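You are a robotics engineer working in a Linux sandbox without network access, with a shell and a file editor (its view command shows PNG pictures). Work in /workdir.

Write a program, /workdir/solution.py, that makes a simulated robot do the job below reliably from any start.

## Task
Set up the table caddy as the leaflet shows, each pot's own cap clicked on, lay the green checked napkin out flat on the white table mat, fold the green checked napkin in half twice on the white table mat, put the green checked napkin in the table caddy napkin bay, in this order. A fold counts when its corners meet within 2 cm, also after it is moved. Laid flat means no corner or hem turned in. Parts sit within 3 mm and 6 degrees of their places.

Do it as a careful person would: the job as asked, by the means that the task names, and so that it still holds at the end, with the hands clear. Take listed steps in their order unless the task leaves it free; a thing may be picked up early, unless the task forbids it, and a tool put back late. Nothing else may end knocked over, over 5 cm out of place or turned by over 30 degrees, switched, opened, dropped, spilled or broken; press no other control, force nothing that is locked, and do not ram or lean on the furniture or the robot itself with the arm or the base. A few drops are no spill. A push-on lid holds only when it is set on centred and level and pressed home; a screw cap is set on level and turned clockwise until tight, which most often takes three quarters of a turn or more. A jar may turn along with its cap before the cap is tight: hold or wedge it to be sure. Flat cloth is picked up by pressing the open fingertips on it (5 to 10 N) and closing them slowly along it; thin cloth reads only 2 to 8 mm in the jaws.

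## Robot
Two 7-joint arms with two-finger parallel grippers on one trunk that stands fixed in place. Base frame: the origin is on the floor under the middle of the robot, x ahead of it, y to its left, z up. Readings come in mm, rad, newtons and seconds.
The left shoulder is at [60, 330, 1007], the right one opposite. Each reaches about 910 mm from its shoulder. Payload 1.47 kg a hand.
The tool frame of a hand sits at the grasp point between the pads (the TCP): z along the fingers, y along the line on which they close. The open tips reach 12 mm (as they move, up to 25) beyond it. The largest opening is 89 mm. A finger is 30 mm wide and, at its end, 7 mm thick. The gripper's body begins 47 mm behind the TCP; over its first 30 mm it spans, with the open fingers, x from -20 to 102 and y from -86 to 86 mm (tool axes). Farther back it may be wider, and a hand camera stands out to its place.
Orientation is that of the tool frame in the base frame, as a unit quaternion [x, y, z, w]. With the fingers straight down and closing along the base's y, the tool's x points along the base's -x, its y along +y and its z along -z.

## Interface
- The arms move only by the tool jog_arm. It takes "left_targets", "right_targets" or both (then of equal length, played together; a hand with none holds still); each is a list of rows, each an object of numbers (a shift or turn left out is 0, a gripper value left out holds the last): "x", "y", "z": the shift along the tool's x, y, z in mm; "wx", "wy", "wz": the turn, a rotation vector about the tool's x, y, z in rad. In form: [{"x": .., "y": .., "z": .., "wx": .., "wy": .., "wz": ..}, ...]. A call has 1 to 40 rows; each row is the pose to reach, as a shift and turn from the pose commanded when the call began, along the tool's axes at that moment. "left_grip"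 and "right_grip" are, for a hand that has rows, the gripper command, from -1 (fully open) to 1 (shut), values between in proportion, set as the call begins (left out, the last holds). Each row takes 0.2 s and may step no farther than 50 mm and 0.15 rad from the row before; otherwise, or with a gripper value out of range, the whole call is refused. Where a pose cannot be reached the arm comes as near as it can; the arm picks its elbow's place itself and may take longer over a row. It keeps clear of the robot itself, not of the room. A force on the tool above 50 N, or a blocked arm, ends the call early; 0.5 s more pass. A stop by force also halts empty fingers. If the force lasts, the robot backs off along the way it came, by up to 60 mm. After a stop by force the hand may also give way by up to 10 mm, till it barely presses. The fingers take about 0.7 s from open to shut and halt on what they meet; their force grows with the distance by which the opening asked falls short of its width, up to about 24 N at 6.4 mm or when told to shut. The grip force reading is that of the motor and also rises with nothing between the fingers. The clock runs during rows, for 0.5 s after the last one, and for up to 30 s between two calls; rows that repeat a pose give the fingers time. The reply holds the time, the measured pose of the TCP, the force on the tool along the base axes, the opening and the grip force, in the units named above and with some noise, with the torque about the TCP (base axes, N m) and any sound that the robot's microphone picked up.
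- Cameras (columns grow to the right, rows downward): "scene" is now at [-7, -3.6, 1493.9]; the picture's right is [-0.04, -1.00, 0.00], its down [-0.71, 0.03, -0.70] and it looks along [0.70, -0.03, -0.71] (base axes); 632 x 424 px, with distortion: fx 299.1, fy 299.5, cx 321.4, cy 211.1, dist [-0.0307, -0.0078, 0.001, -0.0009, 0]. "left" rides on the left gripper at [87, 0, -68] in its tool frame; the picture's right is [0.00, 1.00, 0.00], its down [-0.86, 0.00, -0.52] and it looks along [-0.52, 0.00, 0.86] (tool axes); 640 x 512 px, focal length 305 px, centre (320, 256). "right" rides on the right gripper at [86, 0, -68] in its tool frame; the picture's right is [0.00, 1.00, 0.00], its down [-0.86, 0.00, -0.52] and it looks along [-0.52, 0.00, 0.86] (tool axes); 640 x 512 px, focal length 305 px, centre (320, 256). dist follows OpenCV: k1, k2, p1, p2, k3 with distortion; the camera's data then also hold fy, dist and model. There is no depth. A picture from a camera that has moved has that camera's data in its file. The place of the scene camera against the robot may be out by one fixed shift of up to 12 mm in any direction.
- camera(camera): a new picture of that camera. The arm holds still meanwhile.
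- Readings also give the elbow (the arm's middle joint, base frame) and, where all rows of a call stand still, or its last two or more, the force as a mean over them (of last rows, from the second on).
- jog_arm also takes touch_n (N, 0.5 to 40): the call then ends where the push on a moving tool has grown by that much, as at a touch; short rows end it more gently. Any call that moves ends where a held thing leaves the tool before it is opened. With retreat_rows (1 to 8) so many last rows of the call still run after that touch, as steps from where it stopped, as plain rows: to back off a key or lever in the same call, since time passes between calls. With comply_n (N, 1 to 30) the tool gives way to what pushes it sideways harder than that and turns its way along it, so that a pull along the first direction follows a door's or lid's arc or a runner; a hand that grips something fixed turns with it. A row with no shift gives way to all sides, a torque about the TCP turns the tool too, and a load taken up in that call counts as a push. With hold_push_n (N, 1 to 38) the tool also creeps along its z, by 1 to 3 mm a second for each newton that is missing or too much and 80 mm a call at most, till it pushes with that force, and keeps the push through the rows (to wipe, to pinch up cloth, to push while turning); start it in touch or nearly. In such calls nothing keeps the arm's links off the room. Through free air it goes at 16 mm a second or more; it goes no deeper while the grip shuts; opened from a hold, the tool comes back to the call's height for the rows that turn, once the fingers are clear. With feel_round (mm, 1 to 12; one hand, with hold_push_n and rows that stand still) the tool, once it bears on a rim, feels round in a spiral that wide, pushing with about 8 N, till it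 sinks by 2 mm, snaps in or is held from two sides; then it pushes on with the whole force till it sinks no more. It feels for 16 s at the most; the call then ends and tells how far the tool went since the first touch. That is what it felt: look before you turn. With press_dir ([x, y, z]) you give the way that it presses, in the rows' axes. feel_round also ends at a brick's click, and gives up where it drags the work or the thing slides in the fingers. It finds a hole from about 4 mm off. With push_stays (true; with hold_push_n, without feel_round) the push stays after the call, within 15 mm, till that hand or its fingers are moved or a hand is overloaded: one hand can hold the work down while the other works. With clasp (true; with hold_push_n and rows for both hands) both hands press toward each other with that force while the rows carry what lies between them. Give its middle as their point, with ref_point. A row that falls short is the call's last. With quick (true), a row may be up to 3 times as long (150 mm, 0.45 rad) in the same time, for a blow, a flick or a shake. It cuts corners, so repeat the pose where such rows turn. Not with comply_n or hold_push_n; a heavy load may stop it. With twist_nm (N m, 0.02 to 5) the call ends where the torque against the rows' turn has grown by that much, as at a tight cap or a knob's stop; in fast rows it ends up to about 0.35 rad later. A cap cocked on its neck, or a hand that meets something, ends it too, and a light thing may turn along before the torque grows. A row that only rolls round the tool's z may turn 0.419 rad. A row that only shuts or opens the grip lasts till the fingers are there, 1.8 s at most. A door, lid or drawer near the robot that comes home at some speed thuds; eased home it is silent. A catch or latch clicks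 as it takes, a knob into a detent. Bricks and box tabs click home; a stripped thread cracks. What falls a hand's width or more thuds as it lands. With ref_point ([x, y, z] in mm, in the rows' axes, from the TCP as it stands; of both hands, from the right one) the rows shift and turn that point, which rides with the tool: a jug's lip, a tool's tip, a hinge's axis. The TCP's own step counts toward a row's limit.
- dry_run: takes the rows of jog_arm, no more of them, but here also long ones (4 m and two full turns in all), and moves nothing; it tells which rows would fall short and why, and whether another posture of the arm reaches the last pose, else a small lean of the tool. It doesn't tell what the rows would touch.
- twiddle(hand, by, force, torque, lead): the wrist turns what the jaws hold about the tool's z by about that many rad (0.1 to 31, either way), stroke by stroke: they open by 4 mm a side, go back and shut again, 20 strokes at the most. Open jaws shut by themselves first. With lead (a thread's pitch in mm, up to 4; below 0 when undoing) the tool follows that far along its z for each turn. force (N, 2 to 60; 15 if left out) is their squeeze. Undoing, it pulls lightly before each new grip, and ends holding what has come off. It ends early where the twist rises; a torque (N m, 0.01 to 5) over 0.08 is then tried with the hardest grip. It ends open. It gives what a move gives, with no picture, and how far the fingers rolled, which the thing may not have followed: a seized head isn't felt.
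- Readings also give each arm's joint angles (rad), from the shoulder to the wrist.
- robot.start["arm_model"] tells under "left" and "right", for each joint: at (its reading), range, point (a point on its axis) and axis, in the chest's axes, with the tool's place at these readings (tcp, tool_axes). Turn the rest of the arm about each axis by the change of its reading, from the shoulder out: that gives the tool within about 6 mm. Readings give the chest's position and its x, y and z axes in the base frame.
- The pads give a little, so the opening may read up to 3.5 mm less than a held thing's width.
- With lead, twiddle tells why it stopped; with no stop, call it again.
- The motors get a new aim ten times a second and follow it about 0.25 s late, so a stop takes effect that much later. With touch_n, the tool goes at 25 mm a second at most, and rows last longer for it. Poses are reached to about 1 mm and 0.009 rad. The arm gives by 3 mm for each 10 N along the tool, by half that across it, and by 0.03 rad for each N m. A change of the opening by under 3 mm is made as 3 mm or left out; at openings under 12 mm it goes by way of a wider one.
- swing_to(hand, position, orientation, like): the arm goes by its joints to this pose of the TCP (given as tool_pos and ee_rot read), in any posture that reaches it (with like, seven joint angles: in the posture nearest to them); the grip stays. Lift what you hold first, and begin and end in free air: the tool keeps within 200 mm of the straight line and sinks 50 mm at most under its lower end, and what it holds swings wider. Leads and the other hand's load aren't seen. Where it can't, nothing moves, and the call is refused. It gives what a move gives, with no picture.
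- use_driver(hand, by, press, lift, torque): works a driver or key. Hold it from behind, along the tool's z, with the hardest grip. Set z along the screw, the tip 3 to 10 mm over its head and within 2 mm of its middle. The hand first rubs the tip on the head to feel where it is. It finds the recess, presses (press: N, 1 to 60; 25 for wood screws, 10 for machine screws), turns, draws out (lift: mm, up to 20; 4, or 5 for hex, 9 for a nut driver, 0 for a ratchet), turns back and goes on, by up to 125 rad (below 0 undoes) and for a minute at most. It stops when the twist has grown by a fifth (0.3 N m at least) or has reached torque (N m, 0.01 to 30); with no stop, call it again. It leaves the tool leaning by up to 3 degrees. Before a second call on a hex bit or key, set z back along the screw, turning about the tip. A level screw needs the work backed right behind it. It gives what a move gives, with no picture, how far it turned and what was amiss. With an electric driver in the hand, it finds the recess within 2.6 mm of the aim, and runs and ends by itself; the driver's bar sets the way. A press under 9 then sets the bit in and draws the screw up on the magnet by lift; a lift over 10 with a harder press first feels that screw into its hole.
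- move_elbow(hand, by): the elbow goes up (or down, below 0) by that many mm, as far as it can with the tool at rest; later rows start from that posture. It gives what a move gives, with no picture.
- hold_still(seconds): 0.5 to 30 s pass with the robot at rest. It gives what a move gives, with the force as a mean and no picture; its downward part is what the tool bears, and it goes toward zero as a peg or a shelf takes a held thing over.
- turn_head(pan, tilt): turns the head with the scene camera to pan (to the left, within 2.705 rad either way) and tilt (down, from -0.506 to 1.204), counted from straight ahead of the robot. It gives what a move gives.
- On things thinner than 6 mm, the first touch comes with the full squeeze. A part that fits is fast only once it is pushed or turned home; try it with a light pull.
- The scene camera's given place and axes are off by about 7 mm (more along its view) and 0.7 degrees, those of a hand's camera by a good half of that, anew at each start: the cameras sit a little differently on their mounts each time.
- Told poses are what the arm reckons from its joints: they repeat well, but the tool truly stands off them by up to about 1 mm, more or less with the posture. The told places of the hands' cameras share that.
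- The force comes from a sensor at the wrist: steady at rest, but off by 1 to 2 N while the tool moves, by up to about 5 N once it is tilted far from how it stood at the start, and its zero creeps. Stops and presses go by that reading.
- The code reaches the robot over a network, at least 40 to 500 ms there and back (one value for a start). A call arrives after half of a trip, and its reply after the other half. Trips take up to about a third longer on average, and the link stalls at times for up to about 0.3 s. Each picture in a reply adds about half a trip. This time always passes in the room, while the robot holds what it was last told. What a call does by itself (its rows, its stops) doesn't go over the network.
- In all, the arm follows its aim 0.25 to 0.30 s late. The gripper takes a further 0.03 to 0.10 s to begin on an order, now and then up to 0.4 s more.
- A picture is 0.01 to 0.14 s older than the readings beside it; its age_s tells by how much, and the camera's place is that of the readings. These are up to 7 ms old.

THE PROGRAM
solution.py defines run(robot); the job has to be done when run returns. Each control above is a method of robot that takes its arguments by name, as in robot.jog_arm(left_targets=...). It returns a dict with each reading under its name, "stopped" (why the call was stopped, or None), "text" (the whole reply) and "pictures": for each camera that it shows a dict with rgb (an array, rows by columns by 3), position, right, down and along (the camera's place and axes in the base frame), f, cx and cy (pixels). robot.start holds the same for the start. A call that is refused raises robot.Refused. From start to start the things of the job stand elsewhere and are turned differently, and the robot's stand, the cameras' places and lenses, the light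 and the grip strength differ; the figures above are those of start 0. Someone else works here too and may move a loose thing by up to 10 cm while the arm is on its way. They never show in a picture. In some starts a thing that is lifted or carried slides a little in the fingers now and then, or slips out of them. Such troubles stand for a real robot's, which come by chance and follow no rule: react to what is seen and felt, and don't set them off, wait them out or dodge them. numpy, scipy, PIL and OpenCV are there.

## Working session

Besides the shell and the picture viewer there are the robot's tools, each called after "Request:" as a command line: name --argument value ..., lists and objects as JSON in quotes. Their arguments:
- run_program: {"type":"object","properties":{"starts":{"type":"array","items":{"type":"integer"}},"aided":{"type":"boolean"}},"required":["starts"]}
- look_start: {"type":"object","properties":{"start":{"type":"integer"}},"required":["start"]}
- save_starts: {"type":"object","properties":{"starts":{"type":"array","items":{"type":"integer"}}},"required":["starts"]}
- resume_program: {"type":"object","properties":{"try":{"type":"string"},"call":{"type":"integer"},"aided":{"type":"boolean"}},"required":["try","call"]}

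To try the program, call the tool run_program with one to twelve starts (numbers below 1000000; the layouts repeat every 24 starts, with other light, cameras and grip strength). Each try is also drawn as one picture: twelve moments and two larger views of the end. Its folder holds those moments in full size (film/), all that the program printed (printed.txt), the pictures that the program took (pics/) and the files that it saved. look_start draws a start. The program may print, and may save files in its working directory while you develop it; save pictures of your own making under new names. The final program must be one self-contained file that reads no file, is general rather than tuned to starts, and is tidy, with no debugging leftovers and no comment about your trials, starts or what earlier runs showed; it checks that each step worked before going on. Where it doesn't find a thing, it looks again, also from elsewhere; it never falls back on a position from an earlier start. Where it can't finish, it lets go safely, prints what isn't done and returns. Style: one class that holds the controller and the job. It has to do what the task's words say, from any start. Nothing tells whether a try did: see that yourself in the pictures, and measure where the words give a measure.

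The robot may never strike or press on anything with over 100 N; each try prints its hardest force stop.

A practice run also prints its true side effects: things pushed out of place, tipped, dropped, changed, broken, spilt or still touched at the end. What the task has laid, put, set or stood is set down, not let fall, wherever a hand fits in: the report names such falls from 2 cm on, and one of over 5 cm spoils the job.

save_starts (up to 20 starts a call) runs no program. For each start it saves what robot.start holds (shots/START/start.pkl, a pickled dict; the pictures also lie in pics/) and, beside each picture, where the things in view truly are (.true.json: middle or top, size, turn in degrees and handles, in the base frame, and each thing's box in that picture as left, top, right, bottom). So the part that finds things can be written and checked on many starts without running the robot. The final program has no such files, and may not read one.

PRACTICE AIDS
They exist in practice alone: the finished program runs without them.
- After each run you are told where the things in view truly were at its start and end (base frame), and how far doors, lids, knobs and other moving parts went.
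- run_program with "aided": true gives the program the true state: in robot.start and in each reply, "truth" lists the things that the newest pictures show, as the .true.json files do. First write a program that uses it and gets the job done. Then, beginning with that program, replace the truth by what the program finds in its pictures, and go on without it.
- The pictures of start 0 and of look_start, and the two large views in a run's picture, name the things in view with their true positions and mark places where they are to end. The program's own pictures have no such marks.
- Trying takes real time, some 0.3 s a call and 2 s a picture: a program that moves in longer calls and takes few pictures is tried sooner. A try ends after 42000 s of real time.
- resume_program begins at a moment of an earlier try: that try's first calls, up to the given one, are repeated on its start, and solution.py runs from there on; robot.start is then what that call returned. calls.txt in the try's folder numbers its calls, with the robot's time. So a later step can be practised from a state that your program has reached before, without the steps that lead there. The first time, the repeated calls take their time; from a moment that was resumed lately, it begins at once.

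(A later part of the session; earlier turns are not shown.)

```bash
cd /workdir; cat src/a_head.py src/b_arms.py
```

```text
"""Set up the table caddy, then spread the napkin, fold it twice and lay it in the caddy's bay.

Lengths are in mm and angles in degrees, in the robot's base frame. A hand's pose is
[x, y, z, yaw, lean x, lean y]: the place of its closed fingertips, the heading of its camera
side, and the way and angle that the fingers point off straight down.
"""
from contextlib import suppress

import cv2
import numpy as np
from scipy.ndimage import gaussian_filter1d, median_filter
from scipy.optimize import least_squares
from scipy.spatial.transform import Rotation

STEPS = ('set up the caddy', 'lay the napkin flat', 'fold it twice', 'put it in its bay')

LEFT, RIGHT = 'left', 'right'
HANDS = (LEFT, RIGHT)
SIDE = {LEFT: 1, RIGHT: -1}
SHOULDER = {LEFT: np.array([60., 330., 1007.]), RIGHT: np.array([60., -330., 1007.])}
UPPER_ARM, FOREARM, WRIST_OFFSET, WRIST_TO_TIP = 297.7, 351.2, 76., 271.
TIP = 24.                        # from the TCP to the closed fingertips
CAMERA = np.array([86., 0., -68. - TIP])
WIDE = 89.
PARK = {LEFT: (680, 390, 900), RIGHT: (600, -330, 960)}
UP = np.array([0., 0., 1.])

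# Heights of the table, the parts board, the caddy's floor, its wells' rim and a fitted cap's foot.
TABLE, BOARD, FLOOR, RIM, CAP_SEAT = 740., 748., 746., 762., 797.
WELL_PITCH, WELLS_TO_BAY, BAY = 66., 134., 200.
MAT, NAPKIN, STRIPE = 380., 333., 9.         # the mat's and the napkin's side, a pale stripe's width
HALF = NAPKIN / 2
COLOURS = ('white', 'red', 'green')          # salt, pepper, picks: the leaflet's order, left to right
CAP_HOLES = {'white': (8, 7.3), 'red': (8, 7.3), 'green': (1, 9.)}   # count, distance from the middle

# Taking a hem by its faces: how far it hangs over the table's edge, and how the hands come at it.
OVERHANG, SCOOP_TILT, SCOOP_OPENING = 23., 50, 52
SPLAY = {LEFT: 0, RIGHT: 16}
SCOOP_POSTURE = {LEFT: [1.1, 0.6, -0.7, 2.6, 0.1, -0.7], RIGHT: [1.2, 0.6, -0.55, 2.5, 0., -0.7]}
LOWER_TIP = [(-35, 30), (-35, -32), (-15, -28), (-5, -16), (-4, 4)]   # its way, from the table's edge
PULL_ASIDE, FOLD_SLANT, SIDE_OVERHANG = 8., 2., 20.
TAB_FALL = 30.5                  # how far beyond the fingertips such a hem comes to lie

# Round things as convex pieces, each a list of rings (radius, height).
NECK = [[(15, 49.8), (15, 58.4), (13.6, 60)], [(11.9, 60)]]
SHAPES = {
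    'pot': [[(17.4, 0), (17.9, 1), (17.9, 49.8)]] + NECK,
    'sunk pot': [[(17.9, RIM - FLOOR), (17.9, 49.8)]] + NECK,
    'cap': [[(18, 0), (17.6, 12.1), (16.1, 14)], [(16.1, 14)]],
    'well': [[(18.6, 0)]],
}
WAIST = {'pot': 25., 'cap': 7.}  # from a part's foot to the middle of its widest piece
HOLD = {'pot': 27., 'cap': 2.}   # and to the fingertips that hold it
YAWS = (-70, 150)                # the hand's headings at the wells
CIRCLE = np.array([[np.cos(a), np.sin(a), 0] for a in np.linspace(0, 2 * np.pi, 48, endpoint=False)])

# The table as a grid of places to search.
CELL = 2.
GRID = np.stack(np.meshgrid(np.arange(440, 1020, CELL), np.arange(-680, 560, CELL), indexing='ij'), -1)


def unit(v):
    return np.asarray(v, float) / max(np.linalg.norm(v), 1e-9)


def gap(a, b):
    """Distance between two places, seen from above."""
    return float(np.hypot(a[0] - b[0], a[1] - b[1]))


def heading(v):
    return float(np.degrees(np.arctan2(v[1], v[0])))


def toward(angle):
    return np.array([np.cos(np.radians(angle)), np.sin(np.radians(angle))])


def wrap(angle, period=360):
    return (angle + period / 2) % period - period / 2


def pose(xy, z, yaw, lean=(0, 0)):
    return np.array([xy[0], xy[1], z, yaw, lean[0], lean[1]], float)


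def moved(q, shift):
    return q + np.r_[shift, np.zeros(len(q) - len(shift))]


def raised(q, dz):
    return moved(q, dz * UP)


def attitude(q):
    """The tool frame's orientation at a pose."""
    return (Rotation.from_rotvec([q[5], -q[4], 0], degrees=True)
            * Rotation.from_euler('xz', [180, q[3]], degrees=True))


class CaddyJob:
    """Drives both arms through the job. A step that goes wrong raises RuntimeError and is tried again."""

    def __init__(self, robot):
        self.robot = robot
        self.state = dict(robot.start)
        self.done = 0                    # how many of the job's steps are done
        self.heard_snap = False
        self.mount = np.zeros(6)         # how the right camera sits off its told place
        self.caddy = None                # (middle well, heading from the wells into the bay)
        self.slots = ['well'] * 3        # what tops each well: 'well', 'sunk pot' or 'cap'
        self.parts = {}                  # (kind, colour): foot of a part that is still loose
        self.board_yaw = 0.
        self.carried = None              # (foot in the tool frame, where it was taken from)
        self.mat = self.edge = None      # the mat's middle, the x of the table's front edge
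        self.napkin = None               # its corners as last seen: near and far, each left and right
        self.relays = 0                  # how often in a row it was laid again from its near corners

    # ------------------------------------------------------------------ arms

    def call(self, name, **args):
        try:
            reply = getattr(self.robot, name)(**args)
        except self.robot.Refused as refusal:
            raise RuntimeError(f'{name} was refused: {refusal}') from refusal
        self.state.update(reply)
        self.heard_snap |= any('heard' in line and ('snap' in line or 'click' in line)
                               for line in reply['text'].splitlines())
        return reply

    def frame(self, hand):
        return np.array(self.state[hand + '_tool_pos'], float), Rotation.from_quat(self.state[hand + '_ee_rot'])

    def width(self, hand):
        return self.state[hand + '_grip_width']

    def at(self, hand):
        """The hand's measured pose."""
        tcp, turn = self.frame(hand)
        return self.pose_of(hand, tcp + TIP * turn.apply(UP), turn)

    @staticmethod
    def pose_of(hand, tip, turn):
        """The pose with the fingertips at a place and the tool frame turned so."""
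        fingers = turn.apply(UP)
        lean = unit(fingers[:2]) * np.degrees(np.arccos(np.clip(-fingers[2], -1, 1)))
        upright = Rotation.from_rotvec([lean[1], -lean[0], 0], degrees=True).inv() * turn
        outward = heading(tip - SHOULDER[hand])
        return pose(tip, tip[2], outward + wrap(heading(upright.apply([1, 0, 0])) - outward), lean)

    @staticmethod
    def posture(hand, q):
        """How far the wrist is from the shoulder at a pose, and how far the upper arm tips forward."""
        fingers = attitude(q).apply(UP)
        wrist = q[:3] - WRIST_TO_TIP * fingers - SHOULDER[hand]
        wrist -= WRIST_OFFSET * unit(wrist - fingers * (wrist @ fingers))
        span = np.linalg.norm(wrist)
        bend = (UPPER_ARM ** 2 + span ** 2 - FOREARM ** 2) / (2 * UPPER_ARM * span)
        return span, np.degrees(np.arccos(wrist[2] / span) - np.arccos(np.clip(bend, -1, 1)))

    def within_reach(self, hand, q, span):
        """The pose, leant outward till the arm reaches it or inward till the elbow stays in front."""
        if span is None:
            return q
        q = q.copy()
        offset = q[:3] - SHOULDER[hand]
        outward = unit(offset[:2])
        most = 74 + heading([np.linalg.norm(offset[:2]), offset[2]])
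        while self.posture(hand, q)[0] > span and q[4:] @ outward < most:
            q[4:] += 0.5 * outward
        while self.posture(hand, q)[1] < 26.2 and self.posture(hand, q)[0] < span - 3 and q[4:] @ outward > -40:
            q[4:] -= 0.5 * outward
        return q

    def rows_along(self, paths, step, span):
        """Tool frames, a row apart, along each hand's list of poses; span None keeps their leans."""
        def frames(poses):
            return {h: (q[:3] - TIP * attitude(q).apply(UP), attitude(q)) for h, q in poses.items()}

        def pieces(a, b, length, angle):
            return int(np.ceil(max(max(np.linalg.norm(b[h][0] - a[h][0]) / length,
                                       (a[h][1].inv() * b[h][1]).magnitude() / angle, 1e-6) for h in a)))

        here = {h: self.at(h) for h in paths}
        knots = [{h: self.frame(h) for h in paths}]
        for leg in zip(*paths.values()):
            there = {h: self.within_reach(h, q, span) for h, q in zip(paths, leg)}
            count = max(pieces(frames(here), frames(there), step, 0.14),
                        *(int(abs(there[h][3] - here[h][3]) / 8) + 1 for h in paths))
            knots += [frames({h: self.within_reach(h, here[h] + (there[h] - here[h]) * i / count, span and span + 15)
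                              for h in paths}) for i in range(1, count)] + [frames(there)]
            here = there
        rows = []
        for a, b in zip(knots, knots[1:]):
            count = pieces(a, b, min(49, 1.3 * step), 0.147)
            rows += [{h: (a[h][0] + (b[h][0] - a[h][0]) * i / count,
                          a[h][1] * Rotation.from_rotvec((a[h][1].inv() * b[h][1]).as_rotvec() * i / count))
                      for h in paths} for i in range(1, count + 1)]
        return rows

    def jog(self, rows, grip, **options):
        """Play rows of tool frames in one call; grip is the opening that all its hands take."""
        for hand in rows[0]:
            tcp, turn = self.frame(hand)
            steps = [np.r_[turn.inv().apply(row[hand][0] - tcp), (turn.inv() * row[hand][1]).as_rotvec()] for row in rows]
            options[hand + '_targets'] = [dict(zip(('x', 'y', 'z', 'wx', 'wy', 'wz'), s.tolist())) for s in steps]
            if grip is not None:
                options[hand + '_grip'] = 1 - 2 * grip / WIDE
        return self.call('jog_arm', **options)['stopped']

    def move(self, paths, grip=None, step=48, span=605, wait=0, **options):
        """Take the hands through their poses in free air, after so many rows of waiting for the grip."""
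        rows = [{h: self.frame(h) for h in paths}] * wait + self.rows_along(paths, step, span)
        for first in range(0, max(len(rows) - 1, 1), 39):
            stopped = self.jog(rows[first:first + 40], grip, **options)
            if stopped:
                raise RuntimeError(f'a move was stopped: {stopped}')
        if any(np.linalg.norm(self.frame(h)[0] - rows[-1][h][0]) > 30 for h in paths):
            raise RuntimeError('a move fell short')

    def shift(self, shifts, rows=1, grip=None, **options):
        """Shift the hands in straight lines; returns why the call ended early, if it did."""
        start = {h: self.frame(h) for h in shifts}
        return self.jog([{h: (start[h][0] + np.asarray(shifts[h], float) * i / rows, start[h][1]) for h in shifts}
                         for i in range(1, rows + 1)], grip, **options)

    def grip(self, hand, opening):
        self.shift({hand: 0 * UP}, grip=opening)

    def rise(self, hands, z, grip=None):
        """Take the hands straight up to at least this height."""
        for _ in range(3):
            lacking = {h: max(z - self.at(h)[2], 0) * UP for h in hands}
            most = max(shift[2] for shift in lacking.values())
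            if most < 5 or not self.shift(lacking, int(most / 40) + 1, grip):
                return

    def press_down(self, hand):
        """Straight down, in the hand's tool axes."""
        return self.frame(hand)[1].inv().apply(-UP).tolist()

    def swing(self, hand, q, like=None):
        """Go to a pose by the joints, ending near the given joint angles, else with the elbow up and in front."""
        if like is None:
            q = self.within_reach(hand, q, 605)
            outward = heading(q[:3] - SHOULDER[hand])
            like = [-SIDE[hand] * np.radians(outward), 0.4, 0, 1.4, 0, 1.0, SIDE[hand] * np.radians(wrap(q[3] - outward))]
        try:
            self.call('swing_to', hand=hand, position=(q[:3] - TIP * attitude(q).apply(UP)).tolist(),
                      orientation=attitude(q).as_quat().tolist(), like=like)
        except RuntimeError:
            self.move({hand: [q]}, span=None)

    def park(self, hand):
        self.swing(hand, pose(PARK[hand], PARK[hand][2], 0))

    def withdraw(self, hand):
        """Open the hand and take it out of the way."""
        self.grip(hand, 58)
        self.rise([hand], 880)
        self.park(hand)
```

```bash
cd /workdir; cat src/c_sight.py
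```

```text
    # ------------------------------------------------------------------ sight

    def look(self):
        """A picture from the right hand's camera, with the log of its colours and the hand's state."""
        told = self.call('camera', camera=RIGHT)['pictures'][RIGHT]
        return self.remounted({
            'told': np.array([told[k] for k in ('position', 'right', 'down', 'along')], float),
            'lens': np.array([[told['f'], 0, told['cx']], [0, told.get('fy', told['f']), told['cy']], [0, 0, 1]]),
            'dist': np.array(told.get('dist', np.zeros(5)), float),
            'log': np.log(cv2.GaussianBlur(told['rgb'].astype(np.float32), (0, 0), 0.7) + 12),
            'hand': self.frame(RIGHT), 'opening': self.width(RIGHT)}, self.mount)

    @staticmethod
    def remounted(pic, mount):
        """The picture with its camera's place corrected by a shift and a turn (as a shift at 300 mm)."""
        axes = pic['told'][1:]
        return {**pic, 'eye': pic['told'][0] + mount[:3] @ axes,
                'axes': Rotation.from_rotvec(mount[3:] / 300).as_matrix() @ axes}

    @staticmethod
    def view_from(eye, yaw, lean=31):
        """The pose that puts the camera at a place; with the full lean it looks straight down."""
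        q = pose(eye, eye[2], yaw, lean * toward(yaw))
        return moved(q, -attitude(q).apply(CAMERA))

    @staticmethod
    def project(pic, points):
        seen = (points - pic['eye']) @ pic['axes'].T
        x, y = (np.clip(seen[..., i] / np.maximum(seen[..., 2], 1), -2, 2) for i in (0, 1))
        k1, k2, p1, p2, k3 = pic['dist']
        r = x * x + y * y
        bent = np.stack([x * k + 2 * p1 * x * y + p2 * (r + 2 * x * x), y * k + p1 * (r + 2 * y * y) + 2 * p2 * x * y], -1)
        return bent * pic['lens'].diagonal()[:2] + pic['lens'][:2, 2]

    @staticmethod
    def rays(pic, pixels):
        flat = cv2.undistortPoints(np.asarray(pixels, float)[:, None], pic['lens'], pic['dist'])[:, 0]
        return flat @ pic['axes'][:2] + pic['axes'][2]

    @staticmethod
    def sample(image, pixels):
        pixels = np.asarray(pixels, np.float32)
        values = cv2.remap(image, pixels.reshape(-1, pixels.shape[-2], 2), None, cv2.INTER_LINEAR,
                           borderMode=cv2.BORDER_REPLICATE)
        return values.reshape(pixels.shape[:-1] + image.shape[2:])

    def in_view(self, pic, points):
        """Which points lie in the picture and are not behind the hand's own fingers."""
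        pixels = self.project(pic, points)
        rows, columns = pic['log'].shape[:2]
        clear = (pixels > 2).all(-1) & (pixels < [columns - 3, 0.91 * rows]).all(-1)
        tcp, turn = pic['hand']
        eye, way = (pic['eye'] - tcp) @ turn.as_matrix(), (points - pic['eye']) @ turn.as_matrix()
        for face in (17, 6, -6, -17):
            _, across, along = np.moveaxis(eye + way * (face - eye[0]) / np.minimum(way[..., :1], -1e-3), -1, 0)
            beside = np.abs(across) - pic['opening'] / 2
            clear &= ~((along < TIP) & (beside > -1.5) & (beside < 12 + 0.8 * (TIP - along)))
        return clear

    def plan_view(self, pic, image, z):
        """The image laid on the table grid at a height, and which of the grid the picture shows."""
        points = np.dstack([GRID, np.full(GRID.shape[:2], z)])
        return self.sample(image, self.project(pic, points)), self.in_view(pic, points)

    @staticmethod
    def tint(pic, colour):
        """How much each pixel has a part's colour, from 0 to 1."""
        red, green, blue = np.moveaxis(pic['log'], 2, 0)
        if colour == 'white':
            share = np.minimum((blue - np.median(blue) - 0.35) / 0.2, (blue - red + 0.5) / 0.15)
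        else:
            share = (red - green - 0.45) / 0.15 if colour == 'red' else (green - red - 0.02) / 0.12
        return np.clip(share, 0, 1).astype(np.float32)

    @staticmethod
    def ring_mean(plan, inner, outer):
        size = int(outer / CELL) + 1
        radius = np.hypot(*np.mgrid[-size:size + 1, -size:size + 1]) * CELL
        kernel = ((radius >= inner) & (radius <= outer)).astype(np.float32)
        return cv2.filter2D(plan.astype(np.float32), -1, kernel / kernel.sum())

    def top_map(self, pics, kind, colour, foot):
        """For each place, how well such a thing's top fits there in all pictures that show the place."""
        z, maps = foot + SHAPES[kind][-1][0][1], []
        for pic in pics:
            if kind == 'well':
                plan, shown = self.plan_view(pic, pic['log'][..., 1], z)
                fits = np.minimum(2 * (self.ring_mean(plan, 20, 25) - self.ring_mean(plan, 10, 17)), 1)
            else:
                plan, shown = self.plan_view(pic, self.tint(pic, colour), z)
                filled = cv2.morphologyEx(plan, cv2.MORPH_CLOSE, np.ones((13, 13)))
                fits = self.ring_mean(filled, 0, 14) - 0.7 * self.ring_mean(plan, 19, 24)
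            maps.append(np.where(self.ring_mean(shown, 0, 18) > 0.8, fits, 9))
        views = np.sum(np.array(maps) < 9, axis=0)
        weight = np.select([views == 0, views < min(2, len(pics))], [0, 0.3 if kind == 'pot' else 0.8], 1)
        return (np.maximum(np.min(maps, axis=0), 0) * weight).astype(np.float32)

    def outline(self, pic, kind, foot, turn):
        """Pixels along a round thing's visible edges, and their outward normals."""
        pixels, normals, pieces = np.zeros((0, 2)), np.zeros((0, 2)), SHAPES[kind]
        if turn.apply(UP) @ (pic['eye'] - foot) < pieces[-1][0][1]:
            pieces = pieces[-2::-1] + [pieces[0][:1]]
        for piece in pieces:
            rings = foot + turn.apply(np.vstack([radius * CIRCLE + z * UP for radius, z in piece]))
            hull = cv2.convexHull(self.project(pic, rings).astype(np.float32))[:, 0]
            sides = np.roll(hull, -1, axis=0) - hull
            ends = np.r_[0, np.cumsum(np.linalg.norm(sides, axis=1))]
            walked = np.arange(0, ends[-1], 2.5)
            side = np.searchsorted(ends, walked, 'right') - 1
            along = sides[side] / np.diff(ends)[side, None]
            edge, outward = hull[side] + along * (walked - ends[side])[:, None], along[:, ::-1] * [1, -1]
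            bare = (pixels @ outward.T - (edge * outward).sum(1) > -1).any(1)
            pixels, normals = np.vstack([pixels[bare], edge]), np.vstack([normals[bare], outward])
        return pixels, normals

    def fit(self, pic, kind, foot, reach, rise=0., turn=Rotation.identity()):
        """Move a thing's outline onto the picture's edges. Returns its foot and the edges' support."""
        guess = foot = np.array(foot, float)
        for scale in (1, 0.4, 0.12):
            if not self.in_view(pic, foot + turn.apply(SHAPES[kind][-1][0][1] * UP + 12 * CIRCLE)).any():
                return foot, 0.
            pixels, normals = self.outline(pic, kind, foot, turn)
            sight = foot + turn.apply(0.7 * SHAPES[kind][0][-1][1] * UP) - pic['eye']
            depth = sight @ pic['axes'][2]
            points = pic['eye'] + self.rays(pic, pixels) * depth
            shown = self.in_view(pic, points)
            if shown.mean() < 0.5:
                return foot, 0.
            pixels, normals, points = pixels[shown], normals[shown], points[shown]
            slopes = np.array([((self.project(pic, points + axis) - pixels) * normals).sum(1) for axis in np.eye(3)])
            steps = np.linspace(-scale, scale, 15)
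            shifts = np.stack(np.meshgrid(steps * reach, steps * reach, steps * rise if rise else 0), -1).reshape(-1, 3)
            shifts[:, :2] += shifts[:, 2:] * sight[:2] / sight[2]
            offsets = shifts @ slopes
            line = np.arange(offsets.min() - 1, offsets.max() + 1, 0.25)
            half = max(0.7, reach * scale * pic['lens'][0, 0] / depth / 7)
            outer, inner = (self.sample(pic['log'], pixels[:, None] + (line + d)[:, None] * normals[:, None])
                            for d in (half, -half))
            contrast = np.linalg.norm(outer - inner, axis=2)
            edges = contrast / (contrast + 0.3)
            support = edges[np.arange(len(pixels)), np.rint((offsets - line[0]) * 4).astype(int)].mean(1)
            best = np.argmax(support - 0.005 * np.linalg.norm(foot + shifts - guess, axis=1))
            foot = foot + shifts[best]
        return foot, support[best]

    def match(self, pic, kind, colour, foot, reach, rise=0.):
        """The foot of such a thing near a place, and by how much the picture bears it out."""
        foot, support = self.fit(pic, kind, foot, reach, rise)
        top = foot + SHAPES[kind][-1][0][1] * UP

        def ring(image, radius):
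            return self.sample(image, self.project(pic, top + radius * CIRCLE)).mean()

        if kind == 'well':
            likely = ring(pic['log'][..., 1], 22) - ring(pic['log'][..., 1], 15) > 0.2
        else:
            likely = ring(self.tint(pic, colour), 13.3) > 0.3
        return foot, max(support - 0.27, 0) if likely else 0

    def confirm(self, pic, kind, colour, foot, reach=7., rise=0.):
        """The thing's exact foot if the picture shows it near there, else None."""
        foot, merit = self.match(pic, kind, colour, foot, reach, rise)
        return foot if merit else None

    def shows_hollow(self, pics, middle, turn):
        """Whether a cap turned so has the bright rim round its hollow at its foot."""
        votes = 0
        for pic in pics:
            facing = turn.apply(UP) @ unit(middle - pic['eye'])
            rings = np.array([middle + turn.apply(radius * CIRCLE - 7 * np.sign(facing) * UP) for radius in range(10, 18)])
            shade = self.sample(pic['log'], self.project(pic, rings)).mean((1, 2))
            votes += facing * (np.max(shade - np.minimum.accumulate(shade)) - 0.05)
        return votes > 0

    def lie(self, pics, kind, middle):
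        """How a part near a place lies, upright or not: its edges' support, its middle and its axis from foot to top."""
        def tried(axis, reach):
            turn, half = Rotation.align_vectors([axis], [UP])[0], WAIST[kind] * axis
            feet, supports = zip(*(self.fit(pic, kind, middle - half, reach, turn=turn) for pic in pics))
            across = [np.eye(3) - np.outer(*[unit(foot + half - pic['eye'])] * 2) for pic, foot in zip(pics, feet)]
            met = np.linalg.solve(sum(across), sum(a @ (foot + half) for a, foot in zip(across, feet)))
            miss = np.mean([np.linalg.norm(a @ (foot + half - met)) for a, foot in zip(across, feet)])
            return np.mean(supports) - 0.01 * miss, met, axis

        axes = [np.r_[np.sqrt(1 - z * z) * toward(137.5 * i), z]
                for i, z in enumerate(np.arange(1, -0.4 if kind == 'pot' else -1, -1 / 600))]
        _, middle, axis = max((tried(a, 14) for a in axes[::13]), key=lambda found: found[0])
        support, middle, axis = max((tried(a, 5) for a in axes if abs(a @ axis) > 0.94), key=lambda found: found[0])
        if kind == 'cap' and abs(axis[2]) > 0.5 and not self.shows_hollow(pics, middle, Rotation.align_vectors([axis], [UP])[0]):
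            axis = -axis
        return support, middle, axis

    def hole_heading(self, pic, colour, foot):
        """The direction from a cap's middle to its hole, or to one of its ring of holes."""
        count, distance = CAP_HOLES[colour]
        ring = np.c_[toward(np.arange(360.)).T, np.zeros(360)]
        points = foot + 14 * UP + (distance + np.linspace(-1, 1, 5))[:, None, None] * ring
        shade = self.sample(pic['log'].mean(2), self.project(pic, points)).mean(0).reshape(count, -1).mean(0)
        return float(np.argmin(gaussian_filter1d(shade, 6, mode='wrap') - gaussian_filter1d(shade, 25, mode='wrap')))
```

```bash
cd /workdir; cat src/d_caddy.py
```

```text
    # ------------------------------------------------------------------ finding the caddy and its parts

    def slot(self, index, kind=None):
        """The foot of what tops a well, or of such a thing once it is there."""
        middle, inward = self.caddy
        z = {'well': RIM, 'sunk pot': FLOOR, 'cap': CAP_SEAT}[kind or self.slots[index]]
        return np.r_[middle + (1 - index) * WELL_PITCH * toward(inward + 90), z]

    def bay(self):
        """The middle of the napkin bay."""
        return self.caddy[0] + WELLS_TO_BAY * toward(self.caddy[1])

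    def find_caddy(self, pics, least=2):
        """Search for the row of wells, with what stands in them. Returns whether so many tops were found."""
        feet = {'well': RIM, 'sunk pot': FLOOR, 'cap': CAP_SEAT}
        maps = [self.top_map(pics, kind, colour, feet[kind]) for kind, colour in zip(self.slots, COLOURS)]
        best = (0.3, None)
        for inward in range(-60, 61, 2):
            dx, dy = toward(inward + 90) * WELL_PITCH / CELL
            row = np.prod([cv2.warpAffine(m, np.array([[1, 0, k * dy], [0, 1, k * dx]]), m.shape[::-1])
                           for m, k in zip(maps, (-1, 0, 1))], axis=0) ** (1 / 3)
            if row.max() > best[0]:
                best = (row.max(), (GRID.reshape(-1, 2)[row.argmax()], inward))
        if best[1] is None:
            return False
        before, self.caddy = self.caddy, best[1]
        if any(self.track_caddy(pic, least) for pic in pics):
            return True
        self.caddy = before
        return False

    def track_caddy(self, pic, least):
        """Correct the caddy's place if the picture shows at least so many wells' tops near it."""
        found = {i: self.confirm(pic, self.slots[i], COLOURS[i], self.slot(i)) for i in range(3)}
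        found = {i: foot[:2] for i, foot in found.items() if foot is not None}
        if len(found) < least:
            return False
        inward = heading(found[min(found)] - found[max(found)]) - 90 if len(found) > 1 else self.caddy[1]
        self.caddy = (np.mean([xy - (1 - i) * WELL_PITCH * toward(inward + 90) for i, xy in found.items()], axis=0), inward)
        return True

    def find_parts(self, pics):
        """Search for the pots and caps that are still loose."""
        self.parts = {}
        for index, colour in enumerate(COLOURS):
            pot = self.slot(index)
            for kind in {'well': ('pot', 'cap'), 'sunk pot': ('cap',), 'cap': ()}[self.slots[index]]:
                tops = self.top_map(pics, kind, colour, BOARD)
                tops[np.linalg.norm(GRID - pot[:2], axis=2) < 35] = 0
                best = 0
                for _ in range(5):
                    likeness, foot = tops.max(), np.r_[GRID.reshape(-1, 2)[tops.argmax()], BOARD]
                    tops[np.linalg.norm(GRID - foot[:2], axis=2) < 25] = 0
                    found = [self.match(pic, kind, colour, foot, 10) for pic in pics if likeness > 0.25]
                    merit = likeness * sum(merit for _, merit in found)
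                    if merit > best:
                        best, self.parts[kind, colour] = merit, np.median([f for f, m in found if m], axis=0)
                pot = self.parts.get((kind, colour), pot)

    def patches(self, pics, kind, colour, twin):
        """Places, away from its twin of the same colour, where the pictures agree on a patch of a part's colour."""
        heights, solid = np.arange(TABLE + 8, RIM + 30, 8), []
        for z in heights:
            maps = []
            for pic in pics:
                plan, shown = self.plan_view(pic, self.tint(pic, colour), z)
                filled = cv2.morphologyEx(plan, cv2.MORPH_CLOSE, np.ones((13, 13)))
                fits = self.ring_mean(filled, 0, 16 + WAIST[kind] / 3) - self.ring_mean(plan, 42, 46)
                maps.append(np.where(self.ring_mean(shown, 0, 20) > 0.9, fits, 9))
            worst, next_worst = np.sort(maps, axis=0)[:2]
            solid.append(worst * (next_worst < 9) * (np.linalg.norm(GRID - twin[:2], axis=2) > 33))
        solid, places = np.array(solid), []
        while solid.max() > 0.25 and len(places) < 2:
            level, row, column = np.unravel_index(solid.argmax(), solid.shape)
            places.append(np.r_[GRID[row, column], heights[level]])
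            solid[:, np.linalg.norm(GRID - places[-1][:2], axis=2) < 45] = 0
        return places

    def examine(self, kind, colour, place, twin):
        """Look at a place closely from three sides. Returns the middle and the axis of the part there, or None."""
        pics = []
        for side in (110, 0, -110):
            self.move({RIGHT: [pose(place, 860, heading(place - SHOULDER[RIGHT]) + side)]}, WIDE)
            pics.append(self.look())
        place = next((p for p in self.patches(pics, kind, colour, twin) if gap(p, place) < 40), place)
        support, middle, axis = self.lie(pics, kind, place)
        return (middle, axis) if support > 0.3 else None

    def calibrate(self, pics):
        """Work out how the camera sits on the hand from how the wells and parts agree between pictures."""
        things = [('well', None, self.slot(i)) for i in range(3)] + [(*key, foot) for key, foot in self.parts.items()]
        feet = np.array([foot for _, _, foot in things])
        tops = np.array([SHAPES[kind][0][-1][1] * UP for kind, _, _ in things])
        for reach in (10, 4):
            sightings = []
            for pic in (self.remounted(p, self.mount) for p in pics):
                found = {i: self.confirm(pic, kind, colour, feet[i], reach) for i, (kind, colour, _) in enumerate(things)
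                         if self.in_view(pic, feet[i] + tops[i] + 20 * CIRCLE).all()}
                sightings += [(pic, i, self.project(pic, foot + tops[i])) for i, foot in found.items() if foot is not None]

            def misfit(v):
                points = np.c_[v[6:].reshape(-1, 2), feet[:, 2]] + tops
                return np.concatenate([v[:6] / 15] + [self.project(self.remounted(pic, v[:6]), points[i]) - pixel
                                                      for pic, i, pixel in sightings])

            solution = least_squares(misfit, np.r_[self.mount, feet[:, :2].ravel()], loss='soft_l1', f_scale=0.5).x
            self.mount, feet[:, :2] = solution[:6], solution[6:].reshape(-1, 2)

    def survey(self, need=None):
        """Look at the caddy and the loose parts, also from elsewhere. Returns the middle and axis of a needed part."""
        twin = need and self.parts.get(('cap', need[1]), self.slot(COLOURS.index(need[1])))
        self.rise([RIGHT], 880)
        for aside in ((0, 0), (0, -90), (10, 130), (-50, 290)):
            pics = []
            for eye, yaw, lean in (((660, -340, 1060), -70, 31), ((720, -460, 1040), 0, 22), ((690, -270, 1060), 90, 22)):
                self.move({RIGHT: [self.view_from(moved(np.array(eye, float), aside), yaw, lean)]},
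                          None if self.carried else WIDE, span=None)
                pics.append(self.look())
            if not self.find_caddy(pics) and (need is None or self.caddy is None):
                continue
            self.find_parts(pics)
            if not self.mount.any():
                self.calibrate(pics)
                pics = [self.remounted(pic, self.mount) for pic in pics]
                self.find_caddy(pics)
                self.find_parts(pics)
            if need is None:
                return None
            places = [self.parts.pop(need) + WAIST[need[0]] * UP] if need in self.parts else []
            for place in places + self.patches(pics, *need, twin):
                found = gap(place, twin) > 33 and self.examine(*need, place, twin)
                if found:
                    return found
        raise RuntimeError('the %s was not found' % (' '.join(need[::-1]) if need else 'caddy'))

    # ------------------------------------------------------------------ pots and caps

    def grip_pose(self, point, goal, turn):
        """The least tilted pose that grips a round part at a point and, turned, also reaches its goal."""
        for tilt in range(0, 36, 2):
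            for swerve in (0, -15, 15, -30, -45, -60):
                yaw = self.board_yaw + swerve
                ends = [pose(p, p[2], a, tilt * toward(a)) for p, a in ((point, yaw), (goal, yaw + turn))]
                if all(self.posture(RIGHT, raised(q, dz))[0] < 618 for q in ends for dz in (0, 90)):
                    return ends[0]
        raise RuntimeError('a part is out of reach')

    def wanted_turn(self, pic=None, colour=None, foot=None, usual=None):
        """How far a part is to be turned: from the board's way to the caddy's, a cap with its holes in line."""
        usual = self.caddy[1] + 90 - self.board_yaw if usual is None else usual
        if pic is None:
            return usual
        holes = self.caddy[1] - 90 - self.hole_heading(pic, colour, foot)
        return usual + wrap(holes - usual, 360 / CAP_HOLES[colour][0])

    def held_foot(self):
        tcp, turn = self.frame(RIGHT)
        return tcp + turn.apply(self.carried[0])

    def carrying_pose(self, foot, turn=0.):
        """The pose that brings the held part's foot to a place, turned about the vertical."""
        q = self.at(RIGHT)
        turn = np.clip(q[3] + turn, *YAWS) - q[3]
        q = pose(foot, foot[2], q[3] + turn, np.linalg.norm(q[4:]) * toward(heading(q[4:]) + turn))
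        return moved(q, attitude(q).apply(TIP * UP - self.carried[0]))

    def check_held(self):
        if self.width(RIGHT) < 30:
            raise RuntimeError('the part is not in the fingers')

    def close_on(self, point):
        """Grip the part between the fingers and note where a point of it is in the hand."""
        q = self.at(RIGHT)
        self.grip(RIGHT, 0)
        self.check_held()
        tcp, tool = self.frame(RIGHT)
        self.carried = (tool.inv().apply(point - tcp) * [1, 0, 1], q)

    def come_down_on(self, middle, yaw, opening):
        """Lower the open fingers round a part. Returns whether they got past its middle."""
        outward = heading(middle - SHOULDER[RIGHT])
        q = self.within_reach(RIGHT, pose(middle, middle[2] - 5, outward + np.clip(wrap(yaw - outward), -160, 160)), 612)
        self.rise([RIGHT], 850)
        self.move({RIGHT: [pose(q, 850, q[3], q[4:]), raised(q, 45)]}, opening, span=None)
        self.shift({RIGHT: q[:3] - self.at(RIGHT)[:3]}, 9, touch_n=3)
        return self.at(RIGHT)[2] < middle[2] + 2

    def set_down(self, kind, place, yaw, lean, opening):
        """Take the held part's middle over a place with the fingers leaning so, set it down and ease the grip."""
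        self.carry(kind, place, 0, place[2] + 45)
        q = pose(place, place[2], yaw, lean * toward(yaw))
        q = moved(q, attitude(q).apply(TIP * UP - self.carried[0]))
        self.move({RIGHT: [pose(q, q[2] + 45, yaw), raised(q, 45), raised(q, 14)]}, step=25, span=None)
        self.shift({RIGHT: -30 * UP}, 10, touch_n=3)
        self.check_held()
        self.grip(RIGHT, opening)

    def stand_up(self, kind, middle, axis):
        """Grip a part that has fallen over and turn it upright beside the caddy, shifting the grip while it rests."""
        if not self.come_down_on(middle, heading(axis), 52):
            if self.come_down_on(middle, heading(axis) + 90, 80):
                self.close_on(middle)
                self.set_down(kind, np.r_[self.bay() - (30, 0), FLOOR + 18], 0, 0, 80)
                self.carried = None
            raise RuntimeError(f'the fallen {kind} left no room for the fingers')
        self.close_on(middle)
        tool = self.frame(RIGHT)[1].inv().apply(axis)
        angle, place = np.degrees(np.arctan2(abs(tool[0]), -tool[2])), np.array([630, self.slot(0)[1] + 170])
        while angle:
            tilt = next(tilt for tilt in (0, 90, 180) if angle - tilt < 65)
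            yaw, lean = (0, 0) if angle - tilt > 8 or not tilt else (150, -26)
            middle = np.r_[place, TABLE + (18 if tilt == 90 else WAIST[kind])]
            self.set_down(kind, middle, yaw, angle - tilt, 48)
            middle[:2], angle = self.held_foot()[:2], tilt + lean
            depth = 5 if angle else WAIST[kind] - HOLD[kind]
            q = pose(middle, middle[2], yaw, lean * toward(yaw))
            q = moved(q, depth * attitude(q).apply(UP))
            q[2] = max(q[2], self.standing(q, yaw, q[4:])[2] + 1)
            self.move({RIGHT: [raised(self.at(RIGHT), 1.5), q]}, step=20, span=None)
            self.close_on(middle if angle else middle - WAIST[kind] * UP)

    def pick_part(self, kind, colour):
        """Grip a loose pot or cap. Returns how far it is to be turned."""
        foot = self.parts.pop((kind, colour), None)
        if foot is None:
            middle, axis = self.survey((kind, colour))
            if axis[2] < np.cos(np.radians(12)):
                self.stand_up(kind, middle, axis)
                return self.wanted_turn()
            foot = middle - WAIST[kind] * UP
        hold = HOLD[kind] * UP
        goal = self.slot(COLOURS.index(colour), 'sunk pot' if kind == 'pot' else 'cap') + hold
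        turn = self.wanted_turn()
        q = self.grip_pose(foot + hold, goal, turn)
        hover = pose(q, foot[2] + (100 if kind == 'pot' else 75), q[3], q[4:])
        self.rise([RIGHT], 850)
        self.move({RIGHT: [pose(q, max(hover[2], 850), q[3], q[4:]), hover]}, 58, span=None)
        pic = self.look()
        foot = self.confirm(pic, kind, colour, foot, 8, 12)
        if foot is None:
            raise RuntimeError(f'the {colour} {kind} is not where it was seen')
        level = min((TABLE, BOARD, RIM), key=lambda z: abs(z - foot[2]))
        if abs(level - foot[2]) < 5:
            foot = pic['eye'] + (foot - pic['eye']) * (level - pic['eye'][2]) / (foot[2] - pic['eye'][2])
            foot = self.fit(pic, kind, foot, 3)[0]
        if kind == 'cap':
            turn = self.wanted_turn(pic, colour, foot)
        q = self.grip_pose(foot + hold, goal, turn)
        q = raised(q, 0 if kind == 'pot' else 13 * np.sin(np.radians(np.linalg.norm(q[4:]))))
        self.move({RIGHT: [raised(q, 45 if kind == 'pot' else 24)]}, step=30, span=None)
        if kind == 'pot':
            blocked = self.shift({RIGHT: q[:3] - self.at(RIGHT)[:3]}, 8, touch_n=5)
        else:
            self.shift({RIGHT: q[:3] - self.at(RIGHT)[:3] - (8 if foot[2] < RIM + 5 else 0) * UP}, 12, touch_n=3)
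            blocked = self.at(RIGHT)[2] > q[2] + 5
            if foot[2] < RIM + 5:
                self.shift({RIGHT: 3.5 * UP})
        if blocked:
            raise RuntimeError(f'the fingers met something above the {colour} {kind}')
        self.close_on(foot)
        return turn

    def carry(self, kind, foot, turn, z):
        """Take the held part to a place and a height, keeping it low wherever no pot stands in the way."""
        start = self.held_foot()
        pots = [xy for (other, _), xy in self.parts.items() if other == 'pot']
        pots += [self.slot(i) for i in range(3) if self.slots[i] != 'well']
        low, path = min(z, RIM + 20) + max(0, start[2] - self.at(RIGHT)[2] + HOLD[kind]), []
        for share in np.linspace(0, 1, int(gap(start, foot) / 20) + 2):
            xy = start[:2] + (foot[:2] - start[:2]) * share
            near = any(gap(xy, pot) < 75 - HOLD[kind] * 0.7 for pot in pots)
            path.append(self.carrying_pose(np.r_[xy, max(low + 44 * near, z * (share == 1))], turn * share))
        self.move({RIGHT: path}, step=35, span=None)
        self.check_held()

    def seat_part(self, kind, colour, turn):
        """Put the held pot in its well, or the held cap on its pot, and let go."""
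        index = COLOURS.index(colour)
        rim, seat, push = (RIM, FLOOR, 6) if kind == 'pot' else (FLOOR + 60, CAP_SEAT + 1, 13)
        yaw = np.clip(self.at(RIGHT)[3] + turn, *YAWS) - self.caddy[1]
        for _ in range(4):
            aim = yaw + self.caddy[1]
            self.carry(kind, self.slot(index)[:2] - 34 * toward(aim), aim - self.at(RIGHT)[3], rim + 20)
            pic = self.look()
            target = self.confirm(pic, self.slots[index], colour, self.slot(index), 9)
            if target is None:
                self.survey()
                self.move({RIGHT: [pose(self.slot(index), 900, aim, np.linalg.norm(self.carried[1][4:]) * toward(aim))]}, span=None)
                continue
            self.track_caddy(pic, 1)
            foot, support = self.fit(pic, kind, self.held_foot(), 6, 9)
            if support > 0.25:
                tcp, tool = self.frame(RIGHT)
                self.carried = (tool.inv().apply(foot - tcp), self.carried[1])
            turn = self.wanted_turn(pic, colour, foot, 0.) if kind == 'cap' else 0.
            self.move({RIGHT: [self.carrying_pose(np.r_[target[:2], z], turn) for z in (foot[2], rim + 4)]}, step=25, span=None)
            self.shift({RIGHT: np.r_[target[:2], seat - 4] - self.held_foot()}, 9, touch_n=push)
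            if self.held_foot()[2] > seat + 4:
                self.shift({RIGHT: 0 * UP}, 2, hold_push_n=max(push, 10), press_dir=self.press_down(RIGHT), feel_round=4)
            self.check_held()
            if self.held_foot()[2] < seat + 4:
                self.grip(RIGHT, 52)
                self.carried = None
                return
        raise RuntimeError(f'the {colour} {kind} did not go into its place')

    def put_pot(self, colour):
        index = COLOURS.index(colour)
        self.seat_part('pot', colour, self.pick_part('pot', colour))
        self.rise([RIGHT], 850)
        if self.confirm(self.look(), 'sunk pot', colour, self.slot(index, 'sunk pot'), 6) is None:
            raise RuntimeError(f'the {colour} pot is not standing in its well')
        self.slots[index] = 'sunk pot'

    def put_cap(self, colour):
        """Set a cap on its pot, turn its holes in line and press it till it clicks."""
        index = COLOURS.index(colour)
        turn = self.pick_part('cap', colour)
        self.heard_snap = False
        self.seat_part('cap', colour, turn)
        q = self.at(RIGHT)
        for tries_left in (2, 1, 0):
            self.rise([RIGHT], 860)
            pic = self.look()
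            foot = self.confirm(pic, 'cap', colour, self.slot(index, 'cap') + UP, 6)
            if foot is None:
                raise RuntimeError(f'the {colour} cap is not sitting on its pot')
            turn = self.wanted_turn(pic, colour, foot, 0.)
            if abs(turn) < 3.5 or not tries_left:
                break
            q = self.within_reach(RIGHT, pose(foot, q[2], np.clip(q[3] + turn, *YAWS) - turn), 618)
            self.move({RIGHT: [raised(q, 30), q]}, step=25, span=None)
            self.grip(RIGHT, 0)
            q = pose(foot, q[2], q[3] + turn, np.linalg.norm(q[4:]) * toward(heading(q[4:]) + turn))
            self.move({RIGHT: [q]}, span=None)
            self.grip(RIGHT, 52)
        self.move({RIGHT: [pose(foot, foot[2] + dz, q[3]) for dz in (45, 19)]}, 0, step=25, span=625, wait=2)
        for force in (30, 40, 40):
            self.shift({RIGHT: -24 * UP}, 14, touch_n=force)
            pressed = self.at(RIGHT)[2] < CAP_SEAT + 18
            if self.heard_snap:
                break
        self.rise([RIGHT], 860)
        if not (self.heard_snap and pressed):
            self.parts['cap', colour] = foot
            raise RuntimeError(f'the {colour} cap did not click on')
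        self.slots[index] = 'cap'
```

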